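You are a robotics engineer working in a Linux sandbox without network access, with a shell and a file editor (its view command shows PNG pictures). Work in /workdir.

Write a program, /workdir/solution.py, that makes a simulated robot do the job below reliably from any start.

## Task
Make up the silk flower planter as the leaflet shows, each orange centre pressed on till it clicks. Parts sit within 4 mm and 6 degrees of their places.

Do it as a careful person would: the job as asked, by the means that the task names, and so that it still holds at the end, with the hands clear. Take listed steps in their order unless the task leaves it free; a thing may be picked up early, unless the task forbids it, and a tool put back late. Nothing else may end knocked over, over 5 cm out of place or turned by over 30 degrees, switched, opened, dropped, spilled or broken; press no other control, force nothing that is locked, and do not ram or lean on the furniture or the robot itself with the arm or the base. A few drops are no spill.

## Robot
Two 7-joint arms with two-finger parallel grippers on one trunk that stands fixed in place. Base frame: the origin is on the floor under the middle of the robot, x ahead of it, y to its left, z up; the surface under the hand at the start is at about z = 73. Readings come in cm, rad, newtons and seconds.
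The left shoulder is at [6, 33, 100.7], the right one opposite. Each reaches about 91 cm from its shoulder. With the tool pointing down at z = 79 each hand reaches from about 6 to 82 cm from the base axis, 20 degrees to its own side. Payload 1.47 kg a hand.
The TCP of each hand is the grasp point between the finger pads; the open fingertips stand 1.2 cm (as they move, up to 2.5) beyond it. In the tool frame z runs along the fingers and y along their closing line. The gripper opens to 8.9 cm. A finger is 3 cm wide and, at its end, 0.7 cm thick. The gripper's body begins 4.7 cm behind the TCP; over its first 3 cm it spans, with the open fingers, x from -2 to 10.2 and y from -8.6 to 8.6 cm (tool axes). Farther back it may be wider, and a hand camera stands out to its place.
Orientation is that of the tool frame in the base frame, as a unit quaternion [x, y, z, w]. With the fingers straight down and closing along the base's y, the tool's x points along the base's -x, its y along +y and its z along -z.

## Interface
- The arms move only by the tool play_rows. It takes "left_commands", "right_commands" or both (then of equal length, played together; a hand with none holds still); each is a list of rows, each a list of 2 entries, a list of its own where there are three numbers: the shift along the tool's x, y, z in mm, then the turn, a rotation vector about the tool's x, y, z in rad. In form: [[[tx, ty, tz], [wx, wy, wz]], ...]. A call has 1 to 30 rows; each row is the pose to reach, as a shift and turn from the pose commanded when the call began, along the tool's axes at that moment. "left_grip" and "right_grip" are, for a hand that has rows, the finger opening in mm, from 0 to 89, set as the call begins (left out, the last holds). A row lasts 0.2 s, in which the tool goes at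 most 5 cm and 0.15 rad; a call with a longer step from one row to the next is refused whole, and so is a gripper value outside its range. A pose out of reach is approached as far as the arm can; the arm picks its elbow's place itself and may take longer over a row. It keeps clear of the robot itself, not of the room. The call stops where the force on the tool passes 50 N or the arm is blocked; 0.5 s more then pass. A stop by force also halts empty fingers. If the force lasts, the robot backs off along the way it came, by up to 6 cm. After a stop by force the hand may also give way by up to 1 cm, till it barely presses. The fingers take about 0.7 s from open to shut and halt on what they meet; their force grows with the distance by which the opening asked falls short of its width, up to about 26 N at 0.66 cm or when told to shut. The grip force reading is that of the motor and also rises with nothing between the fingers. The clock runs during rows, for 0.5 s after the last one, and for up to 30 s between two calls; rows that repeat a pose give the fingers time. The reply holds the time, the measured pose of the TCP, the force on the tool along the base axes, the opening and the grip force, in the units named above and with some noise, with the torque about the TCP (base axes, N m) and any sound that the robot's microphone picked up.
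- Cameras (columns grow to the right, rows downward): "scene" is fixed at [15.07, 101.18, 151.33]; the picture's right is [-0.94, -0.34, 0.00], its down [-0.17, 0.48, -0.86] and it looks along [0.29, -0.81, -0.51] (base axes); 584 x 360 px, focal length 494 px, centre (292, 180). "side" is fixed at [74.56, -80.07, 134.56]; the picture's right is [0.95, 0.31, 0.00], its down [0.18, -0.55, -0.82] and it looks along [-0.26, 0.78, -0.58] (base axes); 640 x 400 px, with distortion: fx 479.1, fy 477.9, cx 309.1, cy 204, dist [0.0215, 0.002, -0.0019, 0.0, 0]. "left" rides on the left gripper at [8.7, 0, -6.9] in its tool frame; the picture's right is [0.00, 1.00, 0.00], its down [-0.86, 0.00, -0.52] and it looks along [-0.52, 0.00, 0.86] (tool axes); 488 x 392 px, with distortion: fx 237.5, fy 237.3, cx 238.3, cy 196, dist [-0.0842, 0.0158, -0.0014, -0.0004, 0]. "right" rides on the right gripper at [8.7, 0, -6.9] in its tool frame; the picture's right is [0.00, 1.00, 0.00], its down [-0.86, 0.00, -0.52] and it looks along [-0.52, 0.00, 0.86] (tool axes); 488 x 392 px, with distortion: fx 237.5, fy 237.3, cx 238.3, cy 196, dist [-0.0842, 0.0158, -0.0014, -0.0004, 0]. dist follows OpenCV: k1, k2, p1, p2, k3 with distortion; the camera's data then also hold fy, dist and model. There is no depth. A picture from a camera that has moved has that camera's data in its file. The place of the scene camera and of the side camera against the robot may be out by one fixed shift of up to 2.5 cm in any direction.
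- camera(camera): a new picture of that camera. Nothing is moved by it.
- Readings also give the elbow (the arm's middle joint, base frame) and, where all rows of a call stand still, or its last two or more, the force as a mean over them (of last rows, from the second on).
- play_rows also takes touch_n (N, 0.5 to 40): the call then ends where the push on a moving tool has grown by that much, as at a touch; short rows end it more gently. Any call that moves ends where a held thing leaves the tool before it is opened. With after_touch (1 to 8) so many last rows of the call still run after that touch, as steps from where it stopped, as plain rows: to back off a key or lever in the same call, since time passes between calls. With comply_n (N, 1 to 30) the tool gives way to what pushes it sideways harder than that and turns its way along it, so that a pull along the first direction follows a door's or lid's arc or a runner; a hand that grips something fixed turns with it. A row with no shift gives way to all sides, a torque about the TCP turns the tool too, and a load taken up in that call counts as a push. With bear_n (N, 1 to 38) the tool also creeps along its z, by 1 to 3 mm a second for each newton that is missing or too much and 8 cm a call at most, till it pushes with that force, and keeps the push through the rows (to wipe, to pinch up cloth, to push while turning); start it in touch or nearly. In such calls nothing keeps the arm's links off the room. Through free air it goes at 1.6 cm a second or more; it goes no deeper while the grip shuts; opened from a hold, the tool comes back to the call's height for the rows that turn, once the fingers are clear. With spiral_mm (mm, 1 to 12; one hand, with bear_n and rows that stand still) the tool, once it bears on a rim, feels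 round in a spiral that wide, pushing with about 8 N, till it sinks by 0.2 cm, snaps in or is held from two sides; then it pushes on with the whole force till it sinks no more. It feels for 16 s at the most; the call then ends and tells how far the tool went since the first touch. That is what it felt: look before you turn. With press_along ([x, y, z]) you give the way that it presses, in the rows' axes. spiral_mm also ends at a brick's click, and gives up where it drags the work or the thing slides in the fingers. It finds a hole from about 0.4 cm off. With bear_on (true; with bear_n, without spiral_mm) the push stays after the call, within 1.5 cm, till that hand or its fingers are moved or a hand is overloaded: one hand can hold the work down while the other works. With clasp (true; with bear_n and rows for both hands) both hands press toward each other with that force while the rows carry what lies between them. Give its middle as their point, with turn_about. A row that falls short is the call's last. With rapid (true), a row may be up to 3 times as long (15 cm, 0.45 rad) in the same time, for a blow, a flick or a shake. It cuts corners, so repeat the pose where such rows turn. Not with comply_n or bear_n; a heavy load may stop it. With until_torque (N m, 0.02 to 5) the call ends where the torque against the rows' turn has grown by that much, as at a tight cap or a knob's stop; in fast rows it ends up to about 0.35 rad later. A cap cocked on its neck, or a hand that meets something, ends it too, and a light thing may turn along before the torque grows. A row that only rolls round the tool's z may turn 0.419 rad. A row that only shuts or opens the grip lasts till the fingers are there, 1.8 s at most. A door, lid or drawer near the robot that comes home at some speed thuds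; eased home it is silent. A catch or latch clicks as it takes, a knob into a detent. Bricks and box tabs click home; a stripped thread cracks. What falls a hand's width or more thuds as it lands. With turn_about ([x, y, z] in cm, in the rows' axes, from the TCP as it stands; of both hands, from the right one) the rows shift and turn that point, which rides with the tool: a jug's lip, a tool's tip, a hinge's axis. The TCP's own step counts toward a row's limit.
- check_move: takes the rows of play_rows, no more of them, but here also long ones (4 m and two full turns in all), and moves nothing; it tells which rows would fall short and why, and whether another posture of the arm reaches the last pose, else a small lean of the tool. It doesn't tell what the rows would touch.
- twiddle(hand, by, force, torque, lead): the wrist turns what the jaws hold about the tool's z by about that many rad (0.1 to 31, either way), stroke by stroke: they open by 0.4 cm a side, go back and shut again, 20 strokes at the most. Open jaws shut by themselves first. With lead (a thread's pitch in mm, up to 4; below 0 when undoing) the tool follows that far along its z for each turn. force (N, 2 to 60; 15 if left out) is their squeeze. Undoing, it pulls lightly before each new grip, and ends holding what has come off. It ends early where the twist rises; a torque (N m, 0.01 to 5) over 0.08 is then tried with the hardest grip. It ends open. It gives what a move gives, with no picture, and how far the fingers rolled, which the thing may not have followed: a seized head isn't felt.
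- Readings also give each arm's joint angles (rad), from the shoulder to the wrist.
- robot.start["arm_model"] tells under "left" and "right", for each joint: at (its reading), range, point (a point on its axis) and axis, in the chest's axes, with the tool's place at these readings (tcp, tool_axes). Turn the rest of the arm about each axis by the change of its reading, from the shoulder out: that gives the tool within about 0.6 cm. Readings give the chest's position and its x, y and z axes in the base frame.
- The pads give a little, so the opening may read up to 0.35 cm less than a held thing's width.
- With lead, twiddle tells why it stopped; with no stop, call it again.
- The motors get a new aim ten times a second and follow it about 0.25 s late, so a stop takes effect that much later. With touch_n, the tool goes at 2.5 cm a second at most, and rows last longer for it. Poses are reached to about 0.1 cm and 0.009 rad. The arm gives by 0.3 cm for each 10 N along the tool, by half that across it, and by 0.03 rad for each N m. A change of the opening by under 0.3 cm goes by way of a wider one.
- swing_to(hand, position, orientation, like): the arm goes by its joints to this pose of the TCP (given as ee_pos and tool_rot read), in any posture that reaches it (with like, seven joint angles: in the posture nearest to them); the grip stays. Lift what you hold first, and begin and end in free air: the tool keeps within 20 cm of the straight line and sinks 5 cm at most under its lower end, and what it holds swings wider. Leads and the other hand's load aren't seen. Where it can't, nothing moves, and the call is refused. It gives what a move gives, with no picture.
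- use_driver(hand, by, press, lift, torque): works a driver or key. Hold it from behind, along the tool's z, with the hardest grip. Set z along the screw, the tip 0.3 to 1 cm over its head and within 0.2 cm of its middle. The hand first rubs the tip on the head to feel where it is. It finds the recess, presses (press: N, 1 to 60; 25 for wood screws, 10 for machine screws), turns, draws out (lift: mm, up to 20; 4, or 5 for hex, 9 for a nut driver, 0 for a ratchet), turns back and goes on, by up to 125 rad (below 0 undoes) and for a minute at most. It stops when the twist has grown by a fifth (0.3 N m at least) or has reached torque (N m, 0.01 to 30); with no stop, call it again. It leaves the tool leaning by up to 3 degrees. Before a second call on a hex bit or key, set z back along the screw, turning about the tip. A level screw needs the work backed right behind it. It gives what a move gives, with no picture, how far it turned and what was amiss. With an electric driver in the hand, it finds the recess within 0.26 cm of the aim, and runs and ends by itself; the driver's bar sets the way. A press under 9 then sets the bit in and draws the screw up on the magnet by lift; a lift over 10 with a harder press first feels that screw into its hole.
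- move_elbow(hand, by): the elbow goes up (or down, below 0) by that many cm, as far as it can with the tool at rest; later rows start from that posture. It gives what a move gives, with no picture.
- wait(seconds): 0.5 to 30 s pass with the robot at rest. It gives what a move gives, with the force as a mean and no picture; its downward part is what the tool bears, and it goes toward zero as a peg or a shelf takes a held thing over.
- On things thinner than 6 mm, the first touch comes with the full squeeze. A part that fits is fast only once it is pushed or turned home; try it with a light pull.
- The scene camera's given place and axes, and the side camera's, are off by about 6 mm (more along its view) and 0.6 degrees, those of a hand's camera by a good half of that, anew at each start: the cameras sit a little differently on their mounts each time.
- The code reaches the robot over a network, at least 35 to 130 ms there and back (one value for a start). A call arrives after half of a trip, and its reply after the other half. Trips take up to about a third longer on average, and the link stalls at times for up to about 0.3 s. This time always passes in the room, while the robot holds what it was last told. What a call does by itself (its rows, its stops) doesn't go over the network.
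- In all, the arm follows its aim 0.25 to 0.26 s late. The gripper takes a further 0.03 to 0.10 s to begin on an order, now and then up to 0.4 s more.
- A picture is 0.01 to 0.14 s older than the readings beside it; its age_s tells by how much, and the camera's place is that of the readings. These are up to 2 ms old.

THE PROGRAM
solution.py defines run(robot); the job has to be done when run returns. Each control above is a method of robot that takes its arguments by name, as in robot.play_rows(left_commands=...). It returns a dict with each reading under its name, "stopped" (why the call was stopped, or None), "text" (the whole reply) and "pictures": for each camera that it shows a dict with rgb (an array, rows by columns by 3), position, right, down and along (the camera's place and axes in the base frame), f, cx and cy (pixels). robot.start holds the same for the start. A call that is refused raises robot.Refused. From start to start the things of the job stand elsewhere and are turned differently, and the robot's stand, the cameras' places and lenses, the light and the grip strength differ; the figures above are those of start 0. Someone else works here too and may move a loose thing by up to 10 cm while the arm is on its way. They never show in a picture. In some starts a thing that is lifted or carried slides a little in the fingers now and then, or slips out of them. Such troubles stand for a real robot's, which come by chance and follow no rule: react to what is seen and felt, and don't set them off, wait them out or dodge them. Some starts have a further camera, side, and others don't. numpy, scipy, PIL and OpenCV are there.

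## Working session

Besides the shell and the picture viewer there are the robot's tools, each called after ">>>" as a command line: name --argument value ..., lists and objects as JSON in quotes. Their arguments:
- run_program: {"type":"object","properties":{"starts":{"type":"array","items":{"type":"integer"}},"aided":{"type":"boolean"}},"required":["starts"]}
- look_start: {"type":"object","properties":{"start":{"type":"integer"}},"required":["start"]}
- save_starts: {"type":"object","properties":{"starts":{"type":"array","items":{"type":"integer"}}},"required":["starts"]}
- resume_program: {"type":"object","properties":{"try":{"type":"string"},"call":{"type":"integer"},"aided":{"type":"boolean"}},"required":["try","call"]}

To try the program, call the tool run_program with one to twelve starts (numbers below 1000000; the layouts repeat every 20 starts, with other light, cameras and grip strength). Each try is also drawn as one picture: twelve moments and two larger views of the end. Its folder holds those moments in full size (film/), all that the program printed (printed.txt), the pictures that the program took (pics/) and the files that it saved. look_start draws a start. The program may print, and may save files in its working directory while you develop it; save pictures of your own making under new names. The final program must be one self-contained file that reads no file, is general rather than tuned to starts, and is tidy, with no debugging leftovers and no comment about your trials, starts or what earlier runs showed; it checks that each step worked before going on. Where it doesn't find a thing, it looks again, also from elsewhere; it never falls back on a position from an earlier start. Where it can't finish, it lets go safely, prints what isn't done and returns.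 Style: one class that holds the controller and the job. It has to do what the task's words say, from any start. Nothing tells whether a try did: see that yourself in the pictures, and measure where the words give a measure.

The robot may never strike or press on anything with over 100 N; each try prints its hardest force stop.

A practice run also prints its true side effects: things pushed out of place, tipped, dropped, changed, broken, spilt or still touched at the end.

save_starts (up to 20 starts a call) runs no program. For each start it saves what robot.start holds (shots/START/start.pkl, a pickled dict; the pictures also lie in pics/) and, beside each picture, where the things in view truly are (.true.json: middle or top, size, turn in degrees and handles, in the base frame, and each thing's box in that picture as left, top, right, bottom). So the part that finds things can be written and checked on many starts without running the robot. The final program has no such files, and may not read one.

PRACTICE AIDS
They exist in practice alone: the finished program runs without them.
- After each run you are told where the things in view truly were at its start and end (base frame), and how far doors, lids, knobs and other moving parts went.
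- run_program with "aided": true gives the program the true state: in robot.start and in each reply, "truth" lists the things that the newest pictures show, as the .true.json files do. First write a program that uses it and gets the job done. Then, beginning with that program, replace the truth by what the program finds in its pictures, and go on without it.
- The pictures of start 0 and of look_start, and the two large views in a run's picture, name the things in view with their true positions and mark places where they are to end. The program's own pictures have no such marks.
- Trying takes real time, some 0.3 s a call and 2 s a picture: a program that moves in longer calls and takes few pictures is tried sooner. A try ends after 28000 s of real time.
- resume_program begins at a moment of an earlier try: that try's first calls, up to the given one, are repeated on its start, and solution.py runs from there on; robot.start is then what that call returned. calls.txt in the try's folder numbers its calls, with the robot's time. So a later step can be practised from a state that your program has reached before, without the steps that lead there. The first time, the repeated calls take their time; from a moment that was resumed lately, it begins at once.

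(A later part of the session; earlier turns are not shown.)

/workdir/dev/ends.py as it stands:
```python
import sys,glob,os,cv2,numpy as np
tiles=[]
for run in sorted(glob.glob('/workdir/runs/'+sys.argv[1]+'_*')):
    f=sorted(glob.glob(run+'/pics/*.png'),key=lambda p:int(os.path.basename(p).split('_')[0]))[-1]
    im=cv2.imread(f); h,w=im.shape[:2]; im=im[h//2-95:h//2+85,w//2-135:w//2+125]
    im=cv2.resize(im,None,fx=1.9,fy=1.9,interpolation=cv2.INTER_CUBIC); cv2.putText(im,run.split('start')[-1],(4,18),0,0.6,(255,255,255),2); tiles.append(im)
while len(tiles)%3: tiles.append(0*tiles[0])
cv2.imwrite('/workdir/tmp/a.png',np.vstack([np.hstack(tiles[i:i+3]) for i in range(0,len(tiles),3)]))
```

>>> run_program --starts '[2009,2030,2053,2067,2086,2101,2124,2143,2178,2228]' --aided true

```text
start 2009: the program ran to its end; ended at 716 s after 432 calls; force stops 0; side effects: none; picture: runs/035_start2009/film.png
truly, at the start (base frame, cm): flower planter middle [59.3, -1.0, 75.4], turned -90.0 degrees; flower stem middle [47.4, 19.1, 80.0], turned -63.0 degrees; leaf pair middle [48.6, 2.7, 73.7], turned -31.0 degrees; flower calyx middle [52.2, 29.8, 73.5], turned 138.0 degrees; large pink petal cup middle [72.8, -28.8, 74.0], turned -180.0 degrees; small pink petal cup middle [65.2, -30.5, 74.0], turned 125.0 degrees; flower stem middle [50.8, 20.9, 80.0], turned -63.0 degrees; leaf pair middle [81.4, 25.2, 73.7], turned 8.0 degrees; flower calyx middle [60.7, 17.9, 73.5], turned -48.0 degrees; large yellow petal cup middle [47.9, -13.2, 74.0], turned -148.0 degrees; small yellow petal cup middle [52.1, -22.5, 74.0], turned 123.0 degrees; flower stem middle [54.1, 22.6, 80.0], turned -63.0 degrees; leaf pair middle [60.4, 31.4, 73.7],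 turned 10.0 degrees; flower calyx middle [35.4, 18.7, 73.5], turned -170.0 degrees; large purple petal cup middle [66.1, -18.7, 74.0], turned -97.0 degrees; small purple petal cup middle [42.5, -23.5, 74.0], turned -98.0 degrees
truly, at the end (base frame, cm): flower planter middle [59.3, -1.0, 75.4], turned -90.0 degrees; flower stem middle [60.1, 7.8, 81.0], turned -88.0 degrees; leaf pair middle [58.2, -0.5, 78.5], turned -66.0 degrees; flower calyx middle [52.2, 29.8, 73.5], turned 138.0 degrees; large pink petal cup middle [72.8, -28.8, 74.0], turned -180.0 degrees; small pink petal cup middle [65.2, -30.5, 74.0], turned 125.0 degrees; flower stem middle [60.1, -1.0, 81.0], turned -62.0 degrees; leaf pair middle [60.1, -1.0, 80.8], turned 88.0 degrees; flower calyx middle [60.7, 17.9, 73.5], turned -48.0 degrees; large yellow petal cup middle [47.9, -13.2, 74.0], turned -148.0 degrees; small yellow petal cup middle [52.1, -22.5, 74.0], turned 123.0 degrees; flower stem middle [60.1, -9.8, 81.0], turned -54.0 degrees; leaf pair middle [60.2, -9.8, 80.8], turned -90.0 degrees; flower calyx middle [35.4, 18.7, 73.5], turned -170.0 degrees; large purple petal cup middle [66.1, -18.7, 74.0], turned -97.0 degrees; small purple petal cup middle [42.5, -23.5, 74.0], turned -98.0 degrees
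Stopped because the green leaf could not be taken to its place. Steps not done: leaf, calyx, large, small, centre.

start 2030: the program ran to its end; ended at 1232 s after 766 calls; force stops 0; side effects: none; picture: runs/035_start2030/film.png
truly, at the start (base frame, cm): flower planter middle [59.4, -8.8, 75.4], turned -91.0 degrees; flower stem middle [57.4, 9.0, 80.0], turned -90.0 degrees; leaf pair middle [46.3, 18.1, 73.7], turned 108.0 degrees; flower calyx middle [37.8, 18.1, 73.5], turned 73.0 degrees; large pink petal cup middle [64.6, -29.2, 74.0], turned -150.0 degrees; small pink petal cup middle [37.8, -36.2, 74.0], turned -112.0 degrees; flower stem middle [61.2, 9.0, 80.0], turned -90.0 degrees; leaf pair middle [56.0, 16.6, 73.7], turned 10.0 degrees; flower calyx middle [38.9, 10.4, 73.5], turned 134.0 degrees; large yellow petal cup middle [80.6, -33.2, 74.0], turned 59.0 degrees; small yellow petal cup middle [48.6, -5.0, 74.0], turned 89.0 degrees; flower stem middle [65.0, 9.0, 80.0], turned -90.0 degrees; leaf pair middle [76.4, 20.3, 73.7], turned -2.0 degrees; flower calyx middle [48.9, -17.2, 73.5], turned -83.0 degrees; large purple petal cup middle [47.2, -25.2, 74.0], turned 98.0 degrees; small purple petal cup middle [56.3, -26.2, 74.0], turned 30.0 degrees
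truly, at the end (base frame, cm): flower planter middle [59.4, -8.8, 75.4], turned -91.0 degrees; flower stem middle [60.4, -0.1, 81.0], turned -98.0 degrees; leaf pair middle [60.2, -8.9, 80.8], turned -90.0 degrees; flower calyx middle [60.0, -17.6, 84.6], turned 74.0 degrees; large pink petal cup middle [60.4, -0.1, 86.1], turned -167.0 degrees; small pink petal cup middle [60.4, -0.1, 86.9], turned -100.0 degrees; flower stem middle [60.2, -8.9, 81.0], turned -99.0 degrees; leaf pair middle [60.1, -17.6, 80.8], turned -91.0 degrees; flower calyx middle [60.2, -8.9, 84.6], turned -55.0 degrees; large yellow petal cup middle [60.2, -8.9, 86.1], turned 92.0 degrees; small yellow petal cup middle [60.2, -8.9, 86.9], turned 91.0 degrees; flower stem middle [60.1, -17.6, 81.0], turned -129.0 degrees; leaf pair middle [60.4, -0.1, 80.8], turned 88.0 degrees; large purple petal cup middle [60.0, -17.6, 86.1], turned 67.0 degrees; small purple petal cup middle [60.1, -17.6, 86.9], turned 82.0 degrees; bow pick middle [56.7, -13.2, 77.5], turned -92.0 degrees
The planter is made up.

start 2053: the program ran to its end; ended at 1478 s after 881 calls; force stops 0; side effects: none; picture: runs/035_start2053/film.png
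truly, at the start (base frame, cm): flower planter middle [53.1, 7.1, 75.4], turned -100.0 degrees; flower stem middle [47.4, 24.0, 80.0], turned -90.0 degrees; leaf pair middle [42.9, 32.5, 73.7], turned -101.0 degrees; flower calyx middle [24.9, 12.4, 73.5], turned -147.0 degrees; large pink petal cup middle [32.1, -7.2, 74.0], turned -76.0 degrees; small pink petal cup middle [35.5, 1.6, 74.0], turned -152.0 degrees; flower stem middle [51.2, 24.0, 80.0], turned -90.0 degrees; leaf pair middle [54.0, 31.4, 73.7], turned 175.0 degrees; flower calyx middle [34.0, 21.0, 73.5], turned -47.0 degrees; large yellow petal cup middle [40.9, 16.8, 74.0], turned -1.0 degrees; small yellow petal cup middle [26.1, 0.9, 74.0], turned -80.0 degrees; flower stem middle [55.0, 24.0, 80.0], turned -90.0 degrees; leaf pair middle [70.5, 29.9, 73.7], turned 139.0 degrees; flower calyx middle [32.5, 34.3, 73.5], turned 65.0 degrees; large purple petal cup middle [54.4, -12.9, 74.0], turned 69.0 degrees; small purple petal cup middle [28.1, -21.5, 74.0], turned 102.0 degrees
truly, at the end (base frame, cm): flower planter middle [53.1, 7.1, 75.4], turned -100.0 degrees; flower stem middle [54.0, 6.9, 81.0], turned -80.0 degrees; leaf pair middle [52.4, -1.7, 80.8], turned -100.0 degrees; flower calyx middle [54.0, 6.9, 84.6], turned -146.0 degrees; large pink petal cup middle [55.8, 15.7, 86.2], turned -49.0 degrees; small pink petal cup middle [55.9, 15.7, 87.0], turned -140.0 degrees; flower stem middle [52.4, -1.8, 81.0], turned -87.0 degrees; leaf pair middle [54.0, 6.9, 80.8], turned 81.0 degrees; flower calyx middle [55.8, 15.7, 84.7], turned -31.0 degrees; large yellow petal cup middle [54.0, 6.9, 86.1], turned -40.0 degrees; small yellow petal cup middle [54.0, 6.9, 86.9], turned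 -83.0 degrees; flower stem middle [55.6, 15.6, 81.0], turned -94.0 degrees; leaf pair middle [55.7, 15.6, 80.8], turned 80.0 degrees; flower calyx middle [52.4, -1.7, 84.6], turned 162.0 degrees; large purple petal cup middle [52.4, -1.8, 86.1], turned 90.0 degrees; small purple petal cup middle [52.4, -1.8, 86.9], turned 99.0 degrees
The planter is made up.

start 2067: the program ran to its end; ended at 790 s after 480 calls; force stops 0; side effects: none; picture: runs/035_start2067/film.png
truly, at the start (base frame, cm): flower planter middle [66.7, -2.0, 75.4], turned 90.0 degrees; flower stem middle [59.6, 26.5, 80.0], turned -91.0 degrees; leaf pair middle [41.3, 35.9, 73.7], turned 34.0 degrees; flower calyx middle [57.2, 14.4, 73.5], turned -42.0 degrees; large pink petal cup middle [59.4, -22.0, 74.0], turned 127.0 degrees; small pink petal cup middle [46.0, -26.8, 74.0], turned 79.0 degrees; flower stem middle [63.4, 26.5, 80.0], turned -91.0 degrees; leaf pair middle [63.3, 35.9, 73.7], turned 19.0 degrees; flower calyx middle [49.9, 5.5, 73.5], turned 88.0 degrees; large yellow petal cup middle [52.0, -7.4, 74.0], turned -23.0 degrees; small yellow petal cup middle [41.4, 3.2, 74.0], turned -132.0 degrees; flower stem middle [67.2, 26.4, 80.0], turned -91.0 degrees; leaf pair middle [75.7, 32.1, 73.7], turned -51.0 degrees; flower calyx middle [51.3, 33.3, 73.5], turned 8.0 degrees; large purple petal cup middle [71.5, -24.6, 74.0], turned 63.0 degrees; small purple petal cup middle [41.2, -10.4, 74.0], turned -151.0 degrees
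truly, at the end (base frame, cm): flower planter middle [66.7, -2.0, 75.4], turned 90.0 degrees; leaf pair middle [65.9, -2.0, 80.8], turned -91.0 degrees; flower calyx middle [71.3, 16.6, 73.5], turned -136.0 degrees; large pink petal cup middle [59.4, -22.0, 74.0], turned 127.0 degrees; small pink petal cup middle [46.0, -26.8, 74.0], turned 79.0 degrees; leaf pair middle [65.9, -10.8, 80.8], turned -91.0 degrees; flower calyx middle [65.9, -2.0, 84.6], turned 129.0 degrees; large yellow petal cup middle [52.0, -7.4, 74.0], turned -23.0 degrees; small yellow petal cup middle [41.4, 3.2, 74.0], turned -132.0 degrees; flower stem middle [65.9, 6.8, 81.0], turned -91.0 degrees; leaf pair middle [65.9, 6.8, 80.8], turned -78.0 degrees; flower calyx middle [66.0, -10.8, 84.6], turned -101.0 degrees; large purple petal cup middle [71.5, -24.6, 74.0], turned 63.0 degrees; small purple petal cup middle [41.2, -10.4, 74.0], turned -151.0 degrees; bow pick middle [69.2, 2.4, 77.5], turned 90.0 degrees; flower centre middle [58.4, 0.1, 74.2], turned -127.0 degrees
Stopped because the green calyx could not be taken to its place. Steps not done: calyx, large, small, centre.

start 2086: the program ran to its end; ended at 1011 s after 579 calls; force stops 0; side effects: none; picture: runs/035_start2086/film.png
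truly, at the start (base frame, cm): flower planter middle [54.3, 4.0, 75.4], turned -90.0 degrees; flower stem middle [51.0, 23.5, 80.0], turned -72.0 degrees; leaf pair middle [40.8, 11.4, 73.7], turned -179.0 degrees; flower calyx middle [40.3, 31.1, 73.5], turned 168.0 degrees; large pink petal cup middle [41.5, -2.2, 74.0], turned 160.0 degrees; small pink petal cup middle [62.9, -15.2, 74.0], turned 11.0 degrees; flower stem middle [54.6, 24.7, 80.0], turned -72.0 degrees; leaf pair middle [64.7, 25.5, 73.7], turned -89.0 degrees; flower calyx middle [32.7, 37.5, 73.5], turned 18.0 degrees; large yellow petal cup middle [51.9, -22.3, 74.0], turned 172.0 degrees; small yellow petal cup middle [34.0, 22.5, 74.0], turned -36.0 degrees; flower stem middle [58.2, 25.9, 80.0], turned -72.0 degrees; leaf pair middle [55.4, 35.1, 73.7], turned -18.0 degrees; flower calyx middle [41.4, 6.2, 73.5], turned 60.0 degrees; large purple petal cup middle [63.5, -4.4, 74.0], turned 0.0 degrees; small purple petal cup middle [30.8, 4.0, 74.0], turned -31.0 degrees
truly, at the end (base frame, cm): flower planter middle [54.3, 4.0, 75.4], turned -90.0 degrees; flower stem middle [55.1, 12.8, 81.0], turned -71.0 degrees; leaf pair middle [55.0, 4.0, 80.8], turned -90.0 degrees; flower calyx middle [55.1, 12.8, 84.6], turned 169.0 degrees; large pink petal cup middle [41.5, -2.2, 74.0], turned 160.0 degrees; small pink petal cup middle [62.9, -15.2, 74.0], turned 11.0 degrees; flower stem middle [55.1, 4.0, 81.0], turned -69.0 degrees; leaf pair middle [55.0, 12.7, 80.8], turned -89.0 degrees; flower calyx middle [55.1, 4.0, 84.6], turned -61.0 degrees; large yellow petal cup middle [51.9, -22.3, 74.0], turned 172.0 degrees; small yellow petal cup middle [34.0, 22.5, 74.0], turned -36.0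 degrees; flower stem middle [55.1, -4.8, 81.0], turned -87.0 degrees; leaf pair middle [55.1, -4.9, 80.8], turned -90.0 degrees; flower calyx middle [52.3, 4.2, 78.3], turned 141.0 degrees; large purple petal cup middle [32.9, -9.2, 74.0], turned -9.0 degrees; small purple petal cup middle [30.8, 4.0, 74.0], turned -31.0 degrees
Stopped because the green calyx could not be taken to its place. Steps not done: calyx, large, small, centre.

start 2101: the program ran to its end; ended at 1238 s after 732 calls; force stops 0; side effects: none; picture: runs/035_start2101/film.png
truly, at the start (base frame, cm): flower planter middle [68.0, -5.0, 75.4], turned -96.0 degrees; flower stem middle [67.4, 14.7, 80.0], turned -100.0 degrees; leaf pair middle [79.4, 23.3, 73.7], turned 166.0 degrees; flower calyx middle [55.7, -8.3, 73.5], turned 115.0 degrees; large pink petal cup middle [68.1, -26.9, 74.0], turned -98.0 degrees; small pink petal cup middle [77.0, -23.3, 74.0], turned -162.0 degrees; flower stem middle [71.2, 14.0, 80.0], turned -100.0 degrees; leaf pair middle [67.0, 24.1, 73.7], turned -142.0 degrees; flower calyx middle [46.8, -19.8, 73.5], turned 118.0 degrees; large yellow petal cup middle [60.0, -33.4, 74.0], turned -88.0 degrees; small yellow petal cup middle [56.9, -18.3, 74.0], turned 21.0 degrees; flower stem middle [74.9, 13.4, 80.0], turned -100.0 degrees; leaf pair middle [49.5, 23.3, 73.7], turned -122.0 degrees; flower calyx middle [57.3, 27.7, 73.5], turned -129.0 degrees; large purple petal cup middle [81.1, -38.1, 74.0], turned 12.0 degrees; small purple petal cup middle [47.4, -30.9, 74.0], turned 65.0 degrees
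truly, at the end (base frame, cm): flower planter middle [68.0, -5.0, 75.4], turned -96.0 degrees; flower stem middle [67.9, -13.8, 81.0], turned -130.0 degrees; leaf pair middle [67.8, -13.8, 80.8], turned -95.0 degrees; flower calyx middle [67.9, -13.9, 84.6], turned 143.0 degrees; large pink petal cup middle [69.7, 3.7, 86.1], turned 163.0 degrees; small pink petal cup middle [73.9, -10.2, 74.0], turned -117.0 degrees; flower stem middle [68.8, -5.1, 81.0], turned -110.0 degrees; leaf pair middle [68.8, -5.0, 80.8], turned -97.0 degrees; flower calyx middle [69.7, 3.6, 84.6], turned 108.0 degrees; large yellow petal cup middle [68.8, -5.1, 86.1], turned 137.0 degrees; small yellow petal cup middle [68.8, -5.1, 86.9], turned 20.0 degrees; flower stem middle [69.7, 3.7, 81.0], turned -120.0 degrees; leaf pair middle [69.7, 3.7, 80.8], turned -96.0 degrees; flower calyx middle [68.8, -5.1, 84.6], turned -122.0 degrees; large purple petal cup middle [67.8, -13.8, 86.1], turned 12.0 degrees; small purple petal cup middle [67.9, -13.8, 86.9], turned 65.0 degrees
Stopped because the pink small could not be taken to its place. Steps not done: small, centre.

start 2124: the program ran to its end; ended at 729 s after 425 calls; force stops 0; side effects: none; picture: runs/035_start2124/film.png
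truly, at the start (base frame, cm): flower planter middle [67.8, 2.5, 75.4], turned -91.0 degrees; flower stem middle [62.4, 19.0, 80.0], turned -90.0 degrees; leaf pair middle [61.7, 28.9, 73.7], turned -111.0 degrees; flower calyx middle [55.2, 26.8, 73.5], turned 85.0 degrees; large pink petal cup middle [44.8, -29.5, 74.0], turned -113.0 degrees; small pink petal cup middle [53.0, -4.6, 74.0], turned 38.0 degrees; flower stem middle [66.2, 19.0, 80.0], turned -90.0 degrees; leaf pair middle [79.7, 29.8, 73.7], turned 121.0 degrees; flower calyx middle [48.8, 32.7, 73.5], turned 33.0 degrees; large yellow petal cup middle [43.2, -1.3, 74.0], turned -48.0 degrees; small yellow petal cup middle [53.6, -31.0, 74.0], turned 11.0 degrees; flower stem middle [70.0, 19.0, 80.0], turned -90.0 degrees; leaf pair middle [70.7, 29.3, 73.7], turned -80.0 degrees; flower calyx middle [53.0, 13.8, 73.5], turned -158.0 degrees; large purple petal cup middle [57.8, -21.5, 74.0], turned 179.0 degrees; small purple petal cup middle [57.1, -14.1, 74.0], turned -48.0 degrees
truly, at the end (base frame, cm): flower planter middle [67.8, 2.5, 75.4], turned -91.0 degrees; flower stem middle [68.4, -6.3, 81.0], turned -101.0 degrees; leaf pair middle [68.6, 2.4, 80.8], turned 89.0 degrees; flower calyx middle [55.2, 26.8, 73.5], turned 85.0 degrees; large pink petal cup middle [44.8, -29.5, 74.0], turned -113.0 degrees; small pink petal cup middle [53.0, -4.6, 74.0], turned 38.0 degrees; flower stem middle [68.6, 2.4, 81.0], turned -89.0 degrees; leaf pair middle [74.3, 7.6, 73.7], turned 93.0 degrees; flower calyx middle [48.8, 32.7, 73.5], turned 33.0 degrees; large yellow petal cup middle [43.2, -1.3, 74.0], turned -48.0 degrees; small yellow petal cup middle [53.6, -31.0, 74.0], turned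 11.0 degrees; flower stem middle [68.8, 11.2, 81.0], turned -90.0 degrees; leaf pair middle [68.4, -6.4, 80.8], turned 89.0 degrees; flower calyx middle [53.0, 13.8, 73.5], turned -158.0 degrees; large purple petal cup middle [57.8, -21.5, 74.0], turned 179.0 degrees; small purple petal cup middle [57.1, -14.1, 74.0], turned -48.0 degrees
Stopped because the green leaf could not be taken to its place. Steps not done: leaf, calyx, large, small, centre.

start 2143: the program ran to its end; ended at 1088 s after 694 calls; force stops 0; side effects: none; picture: runs/035_start2143/film.png
truly, at the start (base frame, cm): flower planter middle [55.2, 9.6, 75.4], turned -88.0 degrees; flower stem middle [46.4, 30.9, 80.0], turned -97.0 degrees; leaf pair middle [48.4, 40.1, 73.7], turned -114.0 degrees; flower calyx middle [40.1, 20.7, 73.5], turned 124.0 degrees; large pink petal cup middle [45.3, -19.7, 74.0], turned -45.0 degrees; small pink petal cup middle [33.7, 7.8, 74.0], turned 5.0 degrees; flower stem middle [50.1, 30.5, 80.0], turned -97.0 degrees; leaf pair middle [37.6, 40.7, 73.7], turned 59.0 degrees; flower calyx middle [46.2, 3.7, 73.5], turned -154.0 degrees; large yellow petal cup middle [37.1, -1.0, 74.0], turned -47.0 degrees; small yellow petal cup middle [39.9, 8.6, 74.0], turned 79.0 degrees; flower stem middle [53.9, 30.0, 80.0], turned -97.0 degrees; leaf pair middle [41.7, 15.0, 73.7], turned -180.0 degrees; flower calyx middle [64.0, 12.8, 73.5], turned -126.0 degrees; large purple petal cup middle [55.7, -18.4, 74.0], turned -161.0 degrees; small purple petal cup middle [33.5, -15.0, 74.0], turned -157.0 degrees
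truly, at the end (base frame, cm): flower planter middle [55.2, 9.6, 75.4], turned -88.0 degrees; flower stem middle [55.7, 18.4, 81.0], turned -87.0 degrees; leaf pair middle [56.4, 0.8, 80.8], turned -91.0 degrees; flower calyx middle [55.7, 18.5, 84.6], turned 126.0 degrees; large pink petal cup middle [55.7, 18.4, 86.1], turned -53.0 degrees; small pink petal cup middle [55.6, 18.4, 86.9], turned 1.0 degrees; flower stem middle [56.0, 9.6, 81.0], turned -95.0 degrees; leaf pair middle [56.0, 9.6, 80.8], turned 93.0 degrees; flower calyx middle [56.4, 0.9, 84.6], turned -149.0 degrees; large yellow petal cup middle [56.0, 9.6, 86.1], turned -77.0 degrees; small yellow petal cup middle [56.0, 9.6, 86.9], turned 81.0 degrees; flower stem middle [56.4, 0.8, 81.0], turned -96.0 degrees; leaf pair middle [55.6, 18.4, 80.8], turned -88.0 degrees; flower calyx middle [56.0, 9.6, 84.6], turned -143.0 degrees; large purple petal cup middle [56.3, 0.8, 86.1], turned -161.0 degrees; small purple petal cup middle [56.4, 0.9, 86.9], turned -159.0 degrees
The planter is made up.

start 2178: the program ran to its end; ended at 1381 s after 810 calls; force stops 0; side effects: none; picture: runs/035_start2178/film.png
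truly, at the start (base frame, cm): flower planter middle [63.8, -7.9, 75.4], turned -90.0 degrees; flower stem middle [59.1, 8.9, 80.0], turned -88.0 degrees; leaf pair middle [57.5, 19.6, 73.7], turned -60.0 degrees; flower calyx middle [85.3, 17.2, 73.5], turned 106.0 degrees; large pink petal cup middle [60.6, -28.6, 74.0], turned -1.0 degrees; small pink petal cup middle [49.5, -12.3, 74.0], turned 180.0 degrees; flower stem middle [62.9, 9.0, 80.0], turned -88.0 degrees; leaf pair middle [52.5, -5.2, 73.7], turned 143.0 degrees; flower calyx middle [41.6, 15.3, 73.5], turned -67.0 degrees; large yellow petal cup middle [36.9, -33.4, 74.0], turned -165.0 degrees; small yellow petal cup middle [39.2, -3.9, 74.0], turned -128.0 degrees; flower stem middle [66.7, 9.1, 80.0], turned -88.0 degrees; leaf pair middle [68.3, 14.5, 73.7], turned -2.0 degrees; flower calyx middle [36.7, -15.6, 73.5], turned -107.0 degrees; large purple petal cup middle [49.3, -33.9, 74.0], turned -84.0 degrees; small purple petal cup middle [64.4, -36.3, 74.0], turned -39.0 degrees
truly, at the end (base frame, cm): flower planter middle [63.8, -7.9, 75.4], turned -90.0 degrees; flower stem middle [64.5, -16.7, 81.0], turned -178.0 degrees; leaf pair middle [64.5, -16.7, 80.8], turned -90.0 degrees; large pink petal cup middle [64.7, 0.9, 86.1], turned 40.0 degrees; small pink petal cup middle [64.7, 0.8, 86.9], turned -177.0 degrees; flower stem middle [64.7, 0.9, 81.0], turned -108.0 degrees; leaf pair middle [64.6, -7.9, 80.8], turned 89.0 degrees; flower calyx middle [64.7, 0.8, 84.6], turned -67.0 degrees; large yellow petal cup middle [64.5, -7.9, 86.1], turned 175.0 degrees; small yellow petal cup middle [64.5, -7.9, 86.9], turned -142.0 degrees; flower stem middle [64.6, -7.9, 81.0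], turned -149.0 degrees; leaf pair middle [64.7, 0.9, 80.8], turned -90.0 degrees; flower calyx middle [64.6, -8.0, 84.6], turned 155.0 degrees; large purple petal cup middle [64.5, -16.7, 86.1], turned -115.0 degrees; small purple petal cup middle [64.5, -16.8, 86.9], turned -43.0 degrees; bow pick middle [61.1, -12.3, 77.5], turned 89.0 degrees
The planter is made up.

start 2228: the program ran to its end; ended at 866 s after 529 calls; force stops 0; side effects: flo calyx1 on the floor; picture: runs/035_start2228/film.png
truly, at the start (base frame, cm): flower planter middle [65.1, -10.0, 75.4], turned -92.0 degrees; flower stem middle [63.5, 8.6, 80.0], turned -97.0 degrees; leaf pair middle [75.5, 19.7, 73.7], turned 170.0 degrees; flower calyx middle [39.4, -17.6, 73.5], turned -145.0 degrees; large pink petal cup middle [72.3, -39.7, 74.0], turned -1.0 degrees; small pink petal cup middle [45.0, -37.3, 74.0], turned -97.0 degrees; flower stem middle [67.2, 8.1, 80.0], turned -97.0 degrees; leaf pair middle [46.3, 22.6, 73.7], turned -16.0 degrees; flower calyx middle [42.0, -7.9, 73.5], turned 137.0 degrees; large yellow petal cup middle [62.5, -29.9, 74.0], turned -66.0 degrees; small yellow petal cup middle [52.6, -17.2, 74.0], turned 25.0 degrees; flower stem middle [71.0, 7.6, 80.0], turned -97.0 degrees; leaf pair middle [51.9, -3.9, 73.7], turned 123.0 degrees; flower calyx middle [44.3, 0.3, 73.5], turned 61.0 degrees; large purple petal cup middle [72.1, -30.2, 74.0], turned 132.0 degrees; small purple petal cup middle [50.2, -29.7, 74.0], turned -6.0 degrees
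truly, at the end (base frame, cm): flower planter middle [65.1, -10.0, 75.4], turned -92.0 degrees; flower stem middle [66.2, -1.3, 81.0], turned -103.0 degrees; leaf pair middle [66.2, -1.2, 80.8], turned 88.0 degrees; flower calyx middle [39.4, -17.6, 73.5], turned -145.0 degrees; large pink petal cup middle [72.3, -39.7, 74.0], turned -1.0 degrees; small pink petal cup middle [45.0, -37.3, 74.0], turned -97.0 degrees; flower stem middle [65.6, -18.8, 81.0], turned -107.0 degrees; leaf pair middle [65.6, -18.8, 80.8], turned -92.0 degrees; flower calyx middle [23.6, 8.1, 0.5], turned 69.0 degrees; large yellow petal cup middle [62.5, -29.9, 74.0], turned -66.0 degrees; small yellow petal cup middle [52.6, -17.2, 74.0], turned 25.0 degrees; flower stem middle [65.8, -10.1, 81.0], turned -116.0 degrees; leaf pair middle [65.9, -10.0, 80.8], turned 88.0 degrees; flower calyx middle [66.2, -1.2, 84.6], turned 60.0 degrees; large purple petal cup middle [72.1, -30.2, 74.0], turned 132.0 degrees; small purple petal cup middle [50.2, -29.7, 74.0], turned -6.0 degrees
Stopped because the green calyx was not found. Steps not done: calyx, large, small, centre.
```

```bash
cd /workdir; for s in 2009 2067 2086 2101 2124 2228; do echo "== $s"; grep -E "SABOTAGE|FOUND|MISHAP|SIDESTEP|BAD GRASP|set down" runs/035_start$s/log.txt | cut -c1-190 | uniq | tail -22; done
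```

```text
== 2009
SABOTAGE leaf [-3.3 -0.  15.1] 44
MISHAP the green leaf slipped out of the fingers
  FOUND leaf [58.1 -0.5 78.9] tilt 180 None 0.78 TRUE ([0.1, 0.0], 4.8, 'yaw', np.float64(24.1), 'tilt', 180)
  set down [43.9 -1.5 75.2 10.  24.   0. ] part pitch 24 rise 0
MISHAP there is no room for the fingers at the leaf
MISHAP the green leaf could not be taken to its place
  FOUND leaf [58.2 -0.6 78.9] tilt 180 None 0.73 TRUE ([0.0, 0.1], 4.8, 'yaw', np.float64(24.1), 'tilt', 180)
MISHAP the green leaf could not be taken to its place
  FOUND leaf [58.2 -0.6 78.9] tilt 180 None 0.73 TRUE ([-0.0, 0.1], 4.8, 'yaw', np.float64(24.1), 'tilt', 180)
MISHAP the green leaf could not be taken to its place
  FOUND leaf [58.2 -0.6 78.9] tilt 180 None 0.73 TRUE ([-0.0, 0.1], 4.8, 'yaw', np.float64(24.1), 'tilt', 180)
MISHAP the green leaf could not be taken to its place
  FOUND leaf [58.2 -0.6 78.9] tilt 180 None 0.73 TRUE ([-0.0, 0.1], 4.8, 'yaw', np.float64(24.1), 'tilt', 180)
MISHAP the green leaf could not be taken to its place
  FOUND leaf [58.2 -0.6 78.9] tilt 180 None 0.73 TRUE ([-0.0, 0.1], 4.8, 'yaw', np.float64(24.1), 'tilt', 180)
MISHAP the green leaf could not be taken to its place
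== 2067
  set down [48.4 15.  75.1 20.  16.   0. ] part pitch 16 rise 0
MISHAP the green leaf slipped out of the fingers
  FOUND leaf [48.1 14.9 73. ] tilt 0 None 0.84 TRUE ([0.0, 0.0], 0.0, 'yaw', np.float64(-16.4), 'tilt', 0)
SABOTAGE calyx [ 0.  -9.5 17.1] 28
MISHAP the green calyx slipped out of the fingers
  FOUND calyx [71.4 16.5 73. ] tilt 0 None 0.8 TRUE ([-0.1, 0.1], 0.0, 'yaw', np.float64(-46.4), 'tilt', 0)
MISHAP the green calyx could not be taken to its place
  FOUND calyx [71.4 16.5 73. ] tilt 0 None 0.81 TRUE ([-0.1, 0.1], 0.0, 'yaw', np.float64(-46.4), 'tilt', 0)
MISHAP the green calyx could not be taken to its place
  FOUND calyx [71.4 16.5 73. ] tilt 0 None 0.81 TRUE ([-0.1, 0.1], 0.0, 'yaw', np.float64(-46.4), 'tilt', 0)
MISHAP the green calyx could not be taken to its place
  FOUND calyx [71.4 16.5 73. ] tilt 0 None 0.81 TRUE ([-0.1, 0.1], 0.0, 'yaw', np.float64(-46.4), 'tilt', 0)
MISHAP the green calyx could not be taken to its place
  FOUND calyx [71.4 16.5 73. ] tilt 0 None 0.81 TRUE ([-0.1, 0.1], 0.0, 'yaw', np.float64(-46.4), 'tilt', 0)
MISHAP the green calyx could not be taken to its place
  FOUND calyx [71.4 16.5 73. ] tilt 0 None 0.81 TRUE ([-0.1, 0.1], 0.0, 'yaw', np.float64(-46.4), 'tilt', 0)
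MISHAP the green calyx could not be taken to its place
== 2086
  set down [36.3 13.7 75.1 40.  16.   0. ] part pitch 16 rise 0
SABOTAGE leaf [-3.9 -5.4 14.8] 39
MISHAP the green leaf slipped out of the fingers
  FOUND leaf [ 43.  -11.2  73. ] tilt 0 None 0.83 TRUE ([-0.0, -0.0], 0.0, 'yaw', np.float64(22.0), 'tilt', 0)
  set down [36.2 13.5 74.9 40.   8.   0. ] part pitch 8 rise 0
  set down [ 38.9  15.7  76.1  30.  -45.    0. ] part pitch -45 rise 0
SABOTAGE calyx [-0.   0.5 16.7] 30
MISHAP the green calyx slipped out of the fingers
  FOUND calyx [52.3  4.3 78.5] tilt 180 None 0.74 TRUE ([0.0, -0.1], 4.8, 'yaw', np.float64(51.0), 'tilt', 180)
MISHAP the green calyx is not where it was
  FOUND calyx [32.8 37.4 73. ] tilt 0 None 0.78 TRUE ([-0.1, 0.1], 0.0, 'yaw', np.float64(-72.0), 'tilt', 0)
MISHAP the green calyx could not be taken to its place
  FOUND calyx [52.3  4.2 78.5] tilt 180 None 0.74 TRUE ([0.0, -0.0], 4.8, 'yaw', np.float64(51.0), 'tilt', 180)
MISHAP the green calyx could not be taken to its place
  FOUND calyx [52.3  4.2 78.5] tilt 180 None 0.69 TRUE ([-0.0, 0.0], 4.8, 'yaw', np.float64(51.0), 'tilt', 180)
MISHAP the green calyx could not be taken to its place
  FOUND calyx [52.3  4.2 78.5] tilt 180 None 0.69 TRUE ([-0.0, -0.0], 4.8, 'yaw', np.float64(51.0), 'tilt', 180)
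MISHAP the green calyx could not be taken to its place
  FOUND calyx [52.3  4.2 78.5] tilt 180 None 0.69 TRUE ([-0.0, -0.0], 4.8, 'yaw', np.float64(51.0), 'tilt', 180)
MISHAP the green calyx could not be taken to its place
  FOUND calyx [52.3  4.2 78.5] tilt 180 None 0.69 TRUE ([-0.0, -0.0], 4.8, 'yaw', np.float64(51.0), 'tilt', 180)
MISHAP the green calyx could not be taken to its place
== 2101
SABOTAGE calyx [-5.8 18.6 10.7] 44
MISHAP the green calyx slipped out of the fingers
  FOUND calyx [63.5 12.8 74.2] tilt 70 None 0.73 TRUE ([-0.0, 0.0], -0.9, 'yaw', np.float64(-42.9), 'tilt', 62)
  set down [ 51.2  15.9  76.1  80.  -67.    0. ] part pitch -85 rise 0
  FOUND calyx [50.9 15.2 73. ] tilt 0 None 0.8 TRUE ([-0.0, 0.0], 0.0, 'yaw', np.float64(-25.9), 'tilt', 0)
SABOTAGE large [ -1.6 -16.7  15.3] 19
MISHAP the yellow large slipped out of the fingers
  FOUND large [ 63.8 -21.2  73. ] tilt 0 None 0.84 TRUE ([-0.0, -0.1], 0.0, 'yaw', np.float64(-7.9), 'tilt', 0)
SABOTAGE small [ 6.1 -4.8 15.4] -19
MISHAP the pink small slipped out of the fingers
  FOUND small [ 73.9 -10.1  73. ] tilt 0 None 0.75 TRUE ([-0.0, -0.1], 0.0, 'yaw', np.float64(-20.9), 'tilt', 0)
MISHAP the pink small could not be taken to its place
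  FOUND small [ 73.9 -10.1  73. ] tilt 0 None 0.75 TRUE ([-0.0, -0.1], 0.0, 'yaw', np.float64(-20.9), 'tilt', 0)
MISHAP the pink small could not be taken to its place
  FOUND small [ 73.9 -10.1  73. ] tilt 0 None 0.74 TRUE ([-0.0, -0.1], 0.0, 'yaw', np.float64(-20.9), 'tilt', 0)
MISHAP the pink small could not be taken to its place
  FOUND small [ 73.9 -10.1  73. ] tilt 0 None 0.75 TRUE ([-0.0, -0.1], 0.0, 'yaw', np.float64(-20.9), 'tilt', 0)
MISHAP the pink small could not be taken to its place
  FOUND small [ 73.9 -10.1  73. ] tilt 0 None 0.75 TRUE ([-0.0, -0.1], 0.0, 'yaw', np.float64(-20.9), 'tilt', 0)
MISHAP the pink small could not be taken to its place
  FOUND small [ 73.9 -10.1  73. ] tilt 0 None 0.74 TRUE ([-0.0, -0.1], 0.0, 'yaw', np.float64(-20.9), 'tilt', 0)
MISHAP the pink small could not be taken to its place
== 2124
  set down [55.5  4.4 75.7 20.  -0.   0. ] part pitch 0 rise 0
MISHAP the green leaf is not where it was
  FOUND leaf [47.7  8.7 73. ] tilt 0 None 0.84 TRUE ([0.1, 0.0], 0.0, 'yaw', np.float64(-62.7), 'tilt', 0)
SABOTAGE leaf [ 7.8 10.8 16.4] -48
MISHAP the green leaf slipped out of the fingers
  FOUND leaf [74.4  7.6 73. ] tilt 0 None 0.68 TRUE ([-0.1, 0.0], 0.0, 'yaw', np.float64(4.3), 'tilt', 0)
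MISHAP the green leaf could not be taken to its place
  FOUND leaf [74.2  7.6 73. ] tilt 0 None 0.74 TRUE ([0.1, -0.0], 0.0, 'yaw', np.float64(4.3), 'tilt', 0)
MISHAP the green leaf could not be taken to its place
  FOUND leaf [74.2  7.6 73. ] tilt 0 None 0.74 TRUE ([0.1, -0.0], 0.0, 'yaw', np.float64(4.3), 'tilt', 0)
MISHAP the green leaf could not be taken to its place
  FOUND leaf [74.2  7.6 73. ] tilt 0 None 0.74 TRUE ([0.1, -0.0], 0.0, 'yaw', np.float64(4.3), 'tilt', 0)
MISHAP the green leaf could not be taken to its place
  FOUND leaf [74.2  7.6 73. ] tilt 0 None 0.74 TRUE ([0.1, -0.0], 0.0, 'yaw', np.float64(4.3), 'tilt', 0)
MISHAP the green leaf could not be taken to its place
  FOUND leaf [74.2  7.6 73. ] tilt 0 None 0.74 TRUE ([0.1, -0.0], 0.0, 'yaw', np.float64(4.3), 'tilt', 0)
MISHAP the green leaf could not be taken to its place
== 2228
SABOTAGE calyx [-4.9 -0.6 14.2] 19
MISHAP the green calyx slipped out of the fingers
  FOUND calyx [36.   5.3 73.8] tilt 180 None 0.8 TRUE ([0.0, 0.1], 0.0, 'yaw', np.float64(-14.8), 'tilt', 180)
  BAD GRASP True 2.16
MISHAP the green calyx could not be gripped
MISHAP the green calyx was not found
```

```bash
cd /workdir && for s in 2030 2053 2143 2178; do echo "== $s"; grep -E "SABOTAGE|FOUND|MISHAP|SIDESTEP|BAD GRASP|FINAL" runs/035_start$s/log.txt | cut -c1-130 | uniq | tail -22; done; python dev/ends.py 035
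```

```text
== 2030
MISHAP the green leaf slipped out of the fingers
  FOUND leaf [52.3  7.7 76.3] tilt 90 None 0.72 TRUE ([-0.0, -0.1], 0.7, 'yaw', np.float64(-63.9), 'tilt', 90)
  FOUND leaf [39.5  0.2 74. ] tilt 72 None 0.68 TRUE ([-0.1, -0.2], -0.3, 'yaw', np.float64(72.1), 'tilt', 72)
  FOUND leaf [43.7  3.  73. ] tilt 0 None 0.85 TRUE ([-0.1, -0.0], 0.0, 'yaw', np.float64(-18.9), 'tilt', 0)
MISHAP there is no room for the fingers at the leaf
MISHAP the green leaf could not be taken to its place
  FOUND leaf [76.5 20.3 73. ] tilt 0 None 0.83 TRUE ([-0.1, -0.0], 0.0, 'yaw', np.float64(89.1), 'tilt', 0)
MISHAP the green calyx is not where it was
  FOUND calyx [45.1  6.1 73. ] tilt 0 None 0.8 TRUE ([-0.1, -0.0], 0.0, 'yaw', np.float64(44.1), 'tilt', 0)
SABOTAGE calyx [-5.   2.8 11.6] 55
MISHAP the green calyx slipped out of the fingers
  FOUND calyx [ 44.2 -12.6  73. ] tilt 0 None 0.8 TRUE ([-0.1, 0.0], 0.0, 'yaw', np.float64(55.1), 'tilt', 0)
SABOTAGE large [ 10.1 -20.4   8.6] 17
MISHAP the yellow large slipped out of the fingers
  FOUND large [ 70.1 -30.2  73. ] tilt 0 None 0.83 TRUE ([-0.2, 0.1], 0.0, 'yaw', np.float64(16.1), 'tilt', 0)
FINAL 15 parts; pin leaf yaw-1, yel leaf yaw1, pur leaf yaw0
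== 2053
MISHAP the green leaf slipped out of the fingers
  FOUND leaf [50.8 28.5 73. ] tilt 0 None 0.83 TRUE ([0.0, -0.0], 0.0, 'yaw', np.float64(-72.9), 'tilt', 0)
MISHAP the green leaf could not be taken to its place
  FOUND leaf [50.8 28.5 73. ] tilt 0 None 0.84 TRUE ([0.0, 0.0], 0.0, 'yaw', np.float64(-72.9), 'tilt', 0)
SABOTAGE calyx [-11.    9.5  10.8] 50
MISHAP the green calyx slipped out of the fingers
  FOUND calyx [45.3 18.4 73. ] tilt 0 None 0.79 TRUE ([0.1, 0.0], 0.0, 'yaw', np.float64(-32.9), 'tilt', 0)
MISHAP the green calyx could not be taken to its place
  FOUND calyx [45.4 18.4 73. ] tilt 0 None 0.8 TRUE ([0.0, 0.0], 0.0, 'yaw', np.float64(-32.9), 'tilt', 0)
SABOTAGE large [-6.  -1.6 13.4] 47
MISHAP the pink large slipped out of the fingers
  FOUND large [45.4  5.6 73. ] tilt 0 None 0.83 TRUE ([-0.0, -0.0], 0.0, 'yaw', np.float64(27.1), 'tilt', 0)
SABOTAGE small [-10.3  -2.3  11.8] -31
MISHAP the pink small slipped out of the fingers
  FOUND small [43.5  7.4 73. ] tilt 0 None 0.79 TRUE ([0.0, 0.0], 0.0, 'yaw', np.float64(-43.9), 'tilt', 0)
SABOTAGE centre [-0.9  0.7 16.7] 15
MISHAP the orange centre slipped out of the fingers
  FOUND centre [45.4 16.1 73.7] tilt 90 None 0.82 TRUE None
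MISHAP the left arm was stopped on its way
  FOUND centre [42.   2.6 73.7] tilt 90 None 0.77 TRUE None
  FOUND centre [37.7  6.1 73. ] tilt 0 None 0.78 TRUE None
FINAL 15 parts; pin leaf yaw0, yel leaf yaw1, pur leaf yaw0
== 2143
SABOTAGE calyx [ 3.8 -2.6  6.8] 15
MISHAP the green calyx slipped out of the fingers
  FOUND calyx [59.   7.3 77.7] tilt 0 None 0.79 TRUE ([0.1, 0.0], 4.8, 'yaw', np.float64(-36.3), 'tilt', 0)
  FOUND calyx [ 40.5 -10.6  73. ] tilt 0 None 0.8 TRUE ([0.0, -0.0], 0.0, 'yaw', np.float64(-32.3), 'tilt', 0)
SABOTAGE leaf [-9.3 -1.  14.4] -50
MISHAP the green leaf slipped out of the fingers
  FOUND leaf [42.5  1.3 73. ] tilt 0 None 0.83 TRUE ([-0.0, -0.0], 0.0, 'yaw', np.float64(-37.3), 'tilt', 0)
SABOTAGE large [ -6.3 -11.9  12.9] -20
MISHAP the pink large slipped out of the fingers
  FOUND large [48.8 -1.6 73. ] tilt 0 None 0.76 TRUE ([0.1, -0.1], -0.6, 'yaw', np.float64(26.7), 'tilt', 10)
FINAL 15 parts; pin leaf yaw0, yel leaf yaw1, pur leaf yaw-3
== 2178
MISHAP the left arm has no way to [ 35. -16.  77.]
MISHAP the left arm has no way to [ 34. -13.  77.]
MISHAP the left arm has no way to [ 36. -17.  77.]
MISHAP the left arm has no way to [ 35. -14.  77.]
MISHAP the left arm has no way to [ 37. -18.  77.]
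MISHAP the left arm has no way to [ 35. -18.  77.]
MISHAP the left arm has no way to [ 35. -15.  77.]
MISHAP the left arm has no way to [ 36. -19.  77.]
MISHAP the left arm has no way to [36.  8. 77.]
MISHAP the left arm was stopped on its way
MISHAP the left arm has no way to [33.  5. 77.]
MISHAP the left arm has no way to [ 37. -18.  77.]
MISHAP the left arm has no way to [33.  4. 77.]
MISHAP the left arm was stopped on its way
MISHAP the left arm has no way to [33.  9. 77.]
MISHAP the left arm has no way to [ 33. -15.  77.]
MISHAP the left arm has no way to [ 39. -19.  77.]
  FOUND calyx [36.9  6.7 72.9] tilt 0 None 0.78 TRUE ([0.1, 0.0], 0.0, 'yaw', np.float64(65.3), 'tilt', 0)
SABOTAGE small [-11.6   1.5  11.2] 31
MISHAP the yellow small slipped out of the fingers
  FOUND small [51.6 -5.8 72.9] tilt 0 None 0.8 TRUE ([0.0, -0.0], 0.0, 'yaw', np.float64(-53.7), 'tilt', 0)
FINAL 15 parts; pin leaf yaw0, yel leaf yaw-1, pur leaf yaw0
```

```bash
cd /workdir && grep -n -B8 -A8 "BAD GRASP" runs/035_start2228/log.txt | cut -c1-200; echo; grep -n -A14 "SABOTAGE calyx" runs/035_start2178/log.txt | cut -c1-200; grep -n -B4 "stopped on its way" runs/035_start2178/log.txt runs/035_start2053/log.txt | cut -c1-330
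```

```text
384-  #352 t563 r n20 [37.36, 4.76, 79.13] F [0.0, -1.1, -0.4] w 4.65 {'right_grip': 46.5}  
385-  #353 t565 r n8 [37.01, 4.81, 77.41] F [0.4, -0.1, -0.8] w 4.65 {'right_grip': 46.5}  
386-  #354 pic62 right
387-  last look 1.0 0.0
388-  #355 t567 r n6 [36.99, 4.77, 75.76] F [-0.3, -0.4, -0.8] w 4.65 {'touch_n': 4}  
389-  #356 t568 r n1 [36.98, 4.77, 75.77] F [0.5, 0.3, 0.3] w 4.65   
390-  #357 t568 r n1 [37.03, 4.88, 75.88] F [0.4, -0.6, -0.2] w 4.65   
391-  #358 t570 r n3 [37.06, 4.86, 75.78] F [0.7, -0.1, -0.6] w 2.16 {'right_grip': 21.5}  thud
392:  BAD GRASP True 2.16
393-  #359 t571 r n3 [37.03, 4.82, 75.78] F [-0.5, 0.2, -0.3] w 4.67 {'right_grip': 46.5}  
394-  #360 t572 r n4 [37.0, 4.87, 77.36] F [0.3, 0.2, 0.4] w 4.67   
395-MISHAP the green calyx could not be gripped
396-  #362 t577 r n20 [33.55, -53.92, 104.0] F [0.0, -0.4, 0.2] w 8.82 {'right_grip': 89.0}  
397-  #363 t581 swing_tor n0 [33.95, -53.96, 104.02] F [0.0, -0.1, -0.4] w 8.82 {'hand': 'right', 'position': [33.931419343326155, -53.98315940891576, 104.00844925181059], 'like': [-0.64, -0.43, 0.0, 
398-  #365 t585 r n18 [30.81, 7.13, 94.64] F [0.0, -0.4, 0.2] w 8.82 {'right_grip': 89.0}  
399-  #366 pic63 right
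400-  #368 t590 r n18 [34.08, -54.23, 103.97] F [0.4, 0.2, 0.6] w 8.82 {'right_grip': 89.0}  

444:SABOTAGE calyx [-8.2 -3.6 12.9] 25
445-  #438 t724 r n3 [54.69, -10.65, 88.25] F [-0.4, 0.6, 1.2] w 4.7 {'right_grip': 47.8}  
446-  #439 t726 r n4 [54.66, -10.81, 91.27] F [0.7, 0.0, 0.2] w 4.7   
447-  #440 t727 r n3 [54.67, -10.7, 91.27] F [-0.1, -0.1, 0.0] w 2.11 {'right_grip': 21.5}  
448-MISHAP the green calyx slipped out of the fingers
449-  #442 t729 r n6 [50.61, -9.51, 94.62] F [0.6, -0.1, 0.2] w 8.9 {'right_grip': 89.0}  
450-  #443 pic83 right
451-  #445 t732 r n12 [55.57, -5.95, 94.53] F [-0.3, 0.2, -0.5] w 8.9 {'right_grip': 89.0}  
452-  #446 pic84 right
453-  #448 t736 r n13 [60.94, -10.57, 94.55] F [-0.2, -0.5, -0.4] w 8.9 {'right_grip': 89.0}  
454-  #449 pic85 right
455-  #451 t741 r n20 [50.75, -7.85, 83.31] F [0.3, 0.1, 0.0] w 8.9 {'right_grip': 89.0}  
456-  #452 t743 r n4 [49.69, -7.66, 82.23] F [-0.2, 0.2, 0.5] w 8.9 {'right_grip': 89.0}  
457-  #453 pic86 right
458-  #455 t746 r n14 [50.92, -6.8, 82.09] F [-0.3, -1.1, -1.0] w 8.9 {'right_grip': 89.0}  
runs/035_start2178/log.txt-524-  set down [ 36.1   6.5  75.7 200.  -67.    0. ] part pitch -155 rise 0
runs/035_start2178/log.txt-525-  #483 t844 l n20 [38.62, 3.82, 78.82] F [-0.3, -0.3, 0.8] w 2.71   
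runs/035_start2178/log.txt-526-  #484 t845 l n7 [38.58, 4.03, 78.78] F [0.0, -0.6, 0.2] w 2.71   
runs/035_start2178/log.txt-527-  #485 t846 l n3 [38.58, 4.01, 78.78] F [0.1, -0.4, 0.1] w 2.71   
runs/035_start2178/log.txt:528:MISHAP the left arm was stopped on its way
--
runs/035_start2178/log.txt-541-  set down [ 38.7  10.5  75.7  30.  -67.    0. ] part pitch -155 rise 0
runs/035_start2178/log.txt-542-  #490 t872 l n20 [38.46, 10.02, 82.35] F [-0.2, 0.6, 0.6] w 2.7   
runs/035_start2178/log.txt-543-  #491 t873 l n6 [38.46, 10.03, 82.33] F [0.5, 0.3, -0.1] w 2.7   
runs/035_start2178/log.txt-544-  #492 t874 l n3 [38.46, 10.03, 82.33] F [-0.6, -1.0, 0.0] w 2.7   
runs/035_start2178/log.txt:545:MISHAP the left arm was stopped on its way
--
runs/035_start2053/log.txt-821-  #748 t1228 l n6 [45.9, 14.69, 79.0] F [0.4, -1.3, 0.1] w 1.56   
runs/035_start2053/log.txt-822-  set down [ 33.2   4.1  76.3  40.  -45.    0. ] part pitch -135 rise 0
runs/035_start2053/log.txt-823-  #750 t1245 l n17 [34.29, 4.82, 79.1] F [0.1, 0.1, 0.8] w 1.56  stopped in row 17 (left hand): the arm was blocked (hand on something outside); the commanded pose is now the measured one 
runs/035_start2053/log.txt-824-  #751 t1246 l n3 [34.29, 4.82, 79.09] F [0.6, 1.3, 0.4] w 1.56   
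runs/035_start2053/log.txt:825:MISHAP the left arm was stopped on its way
```

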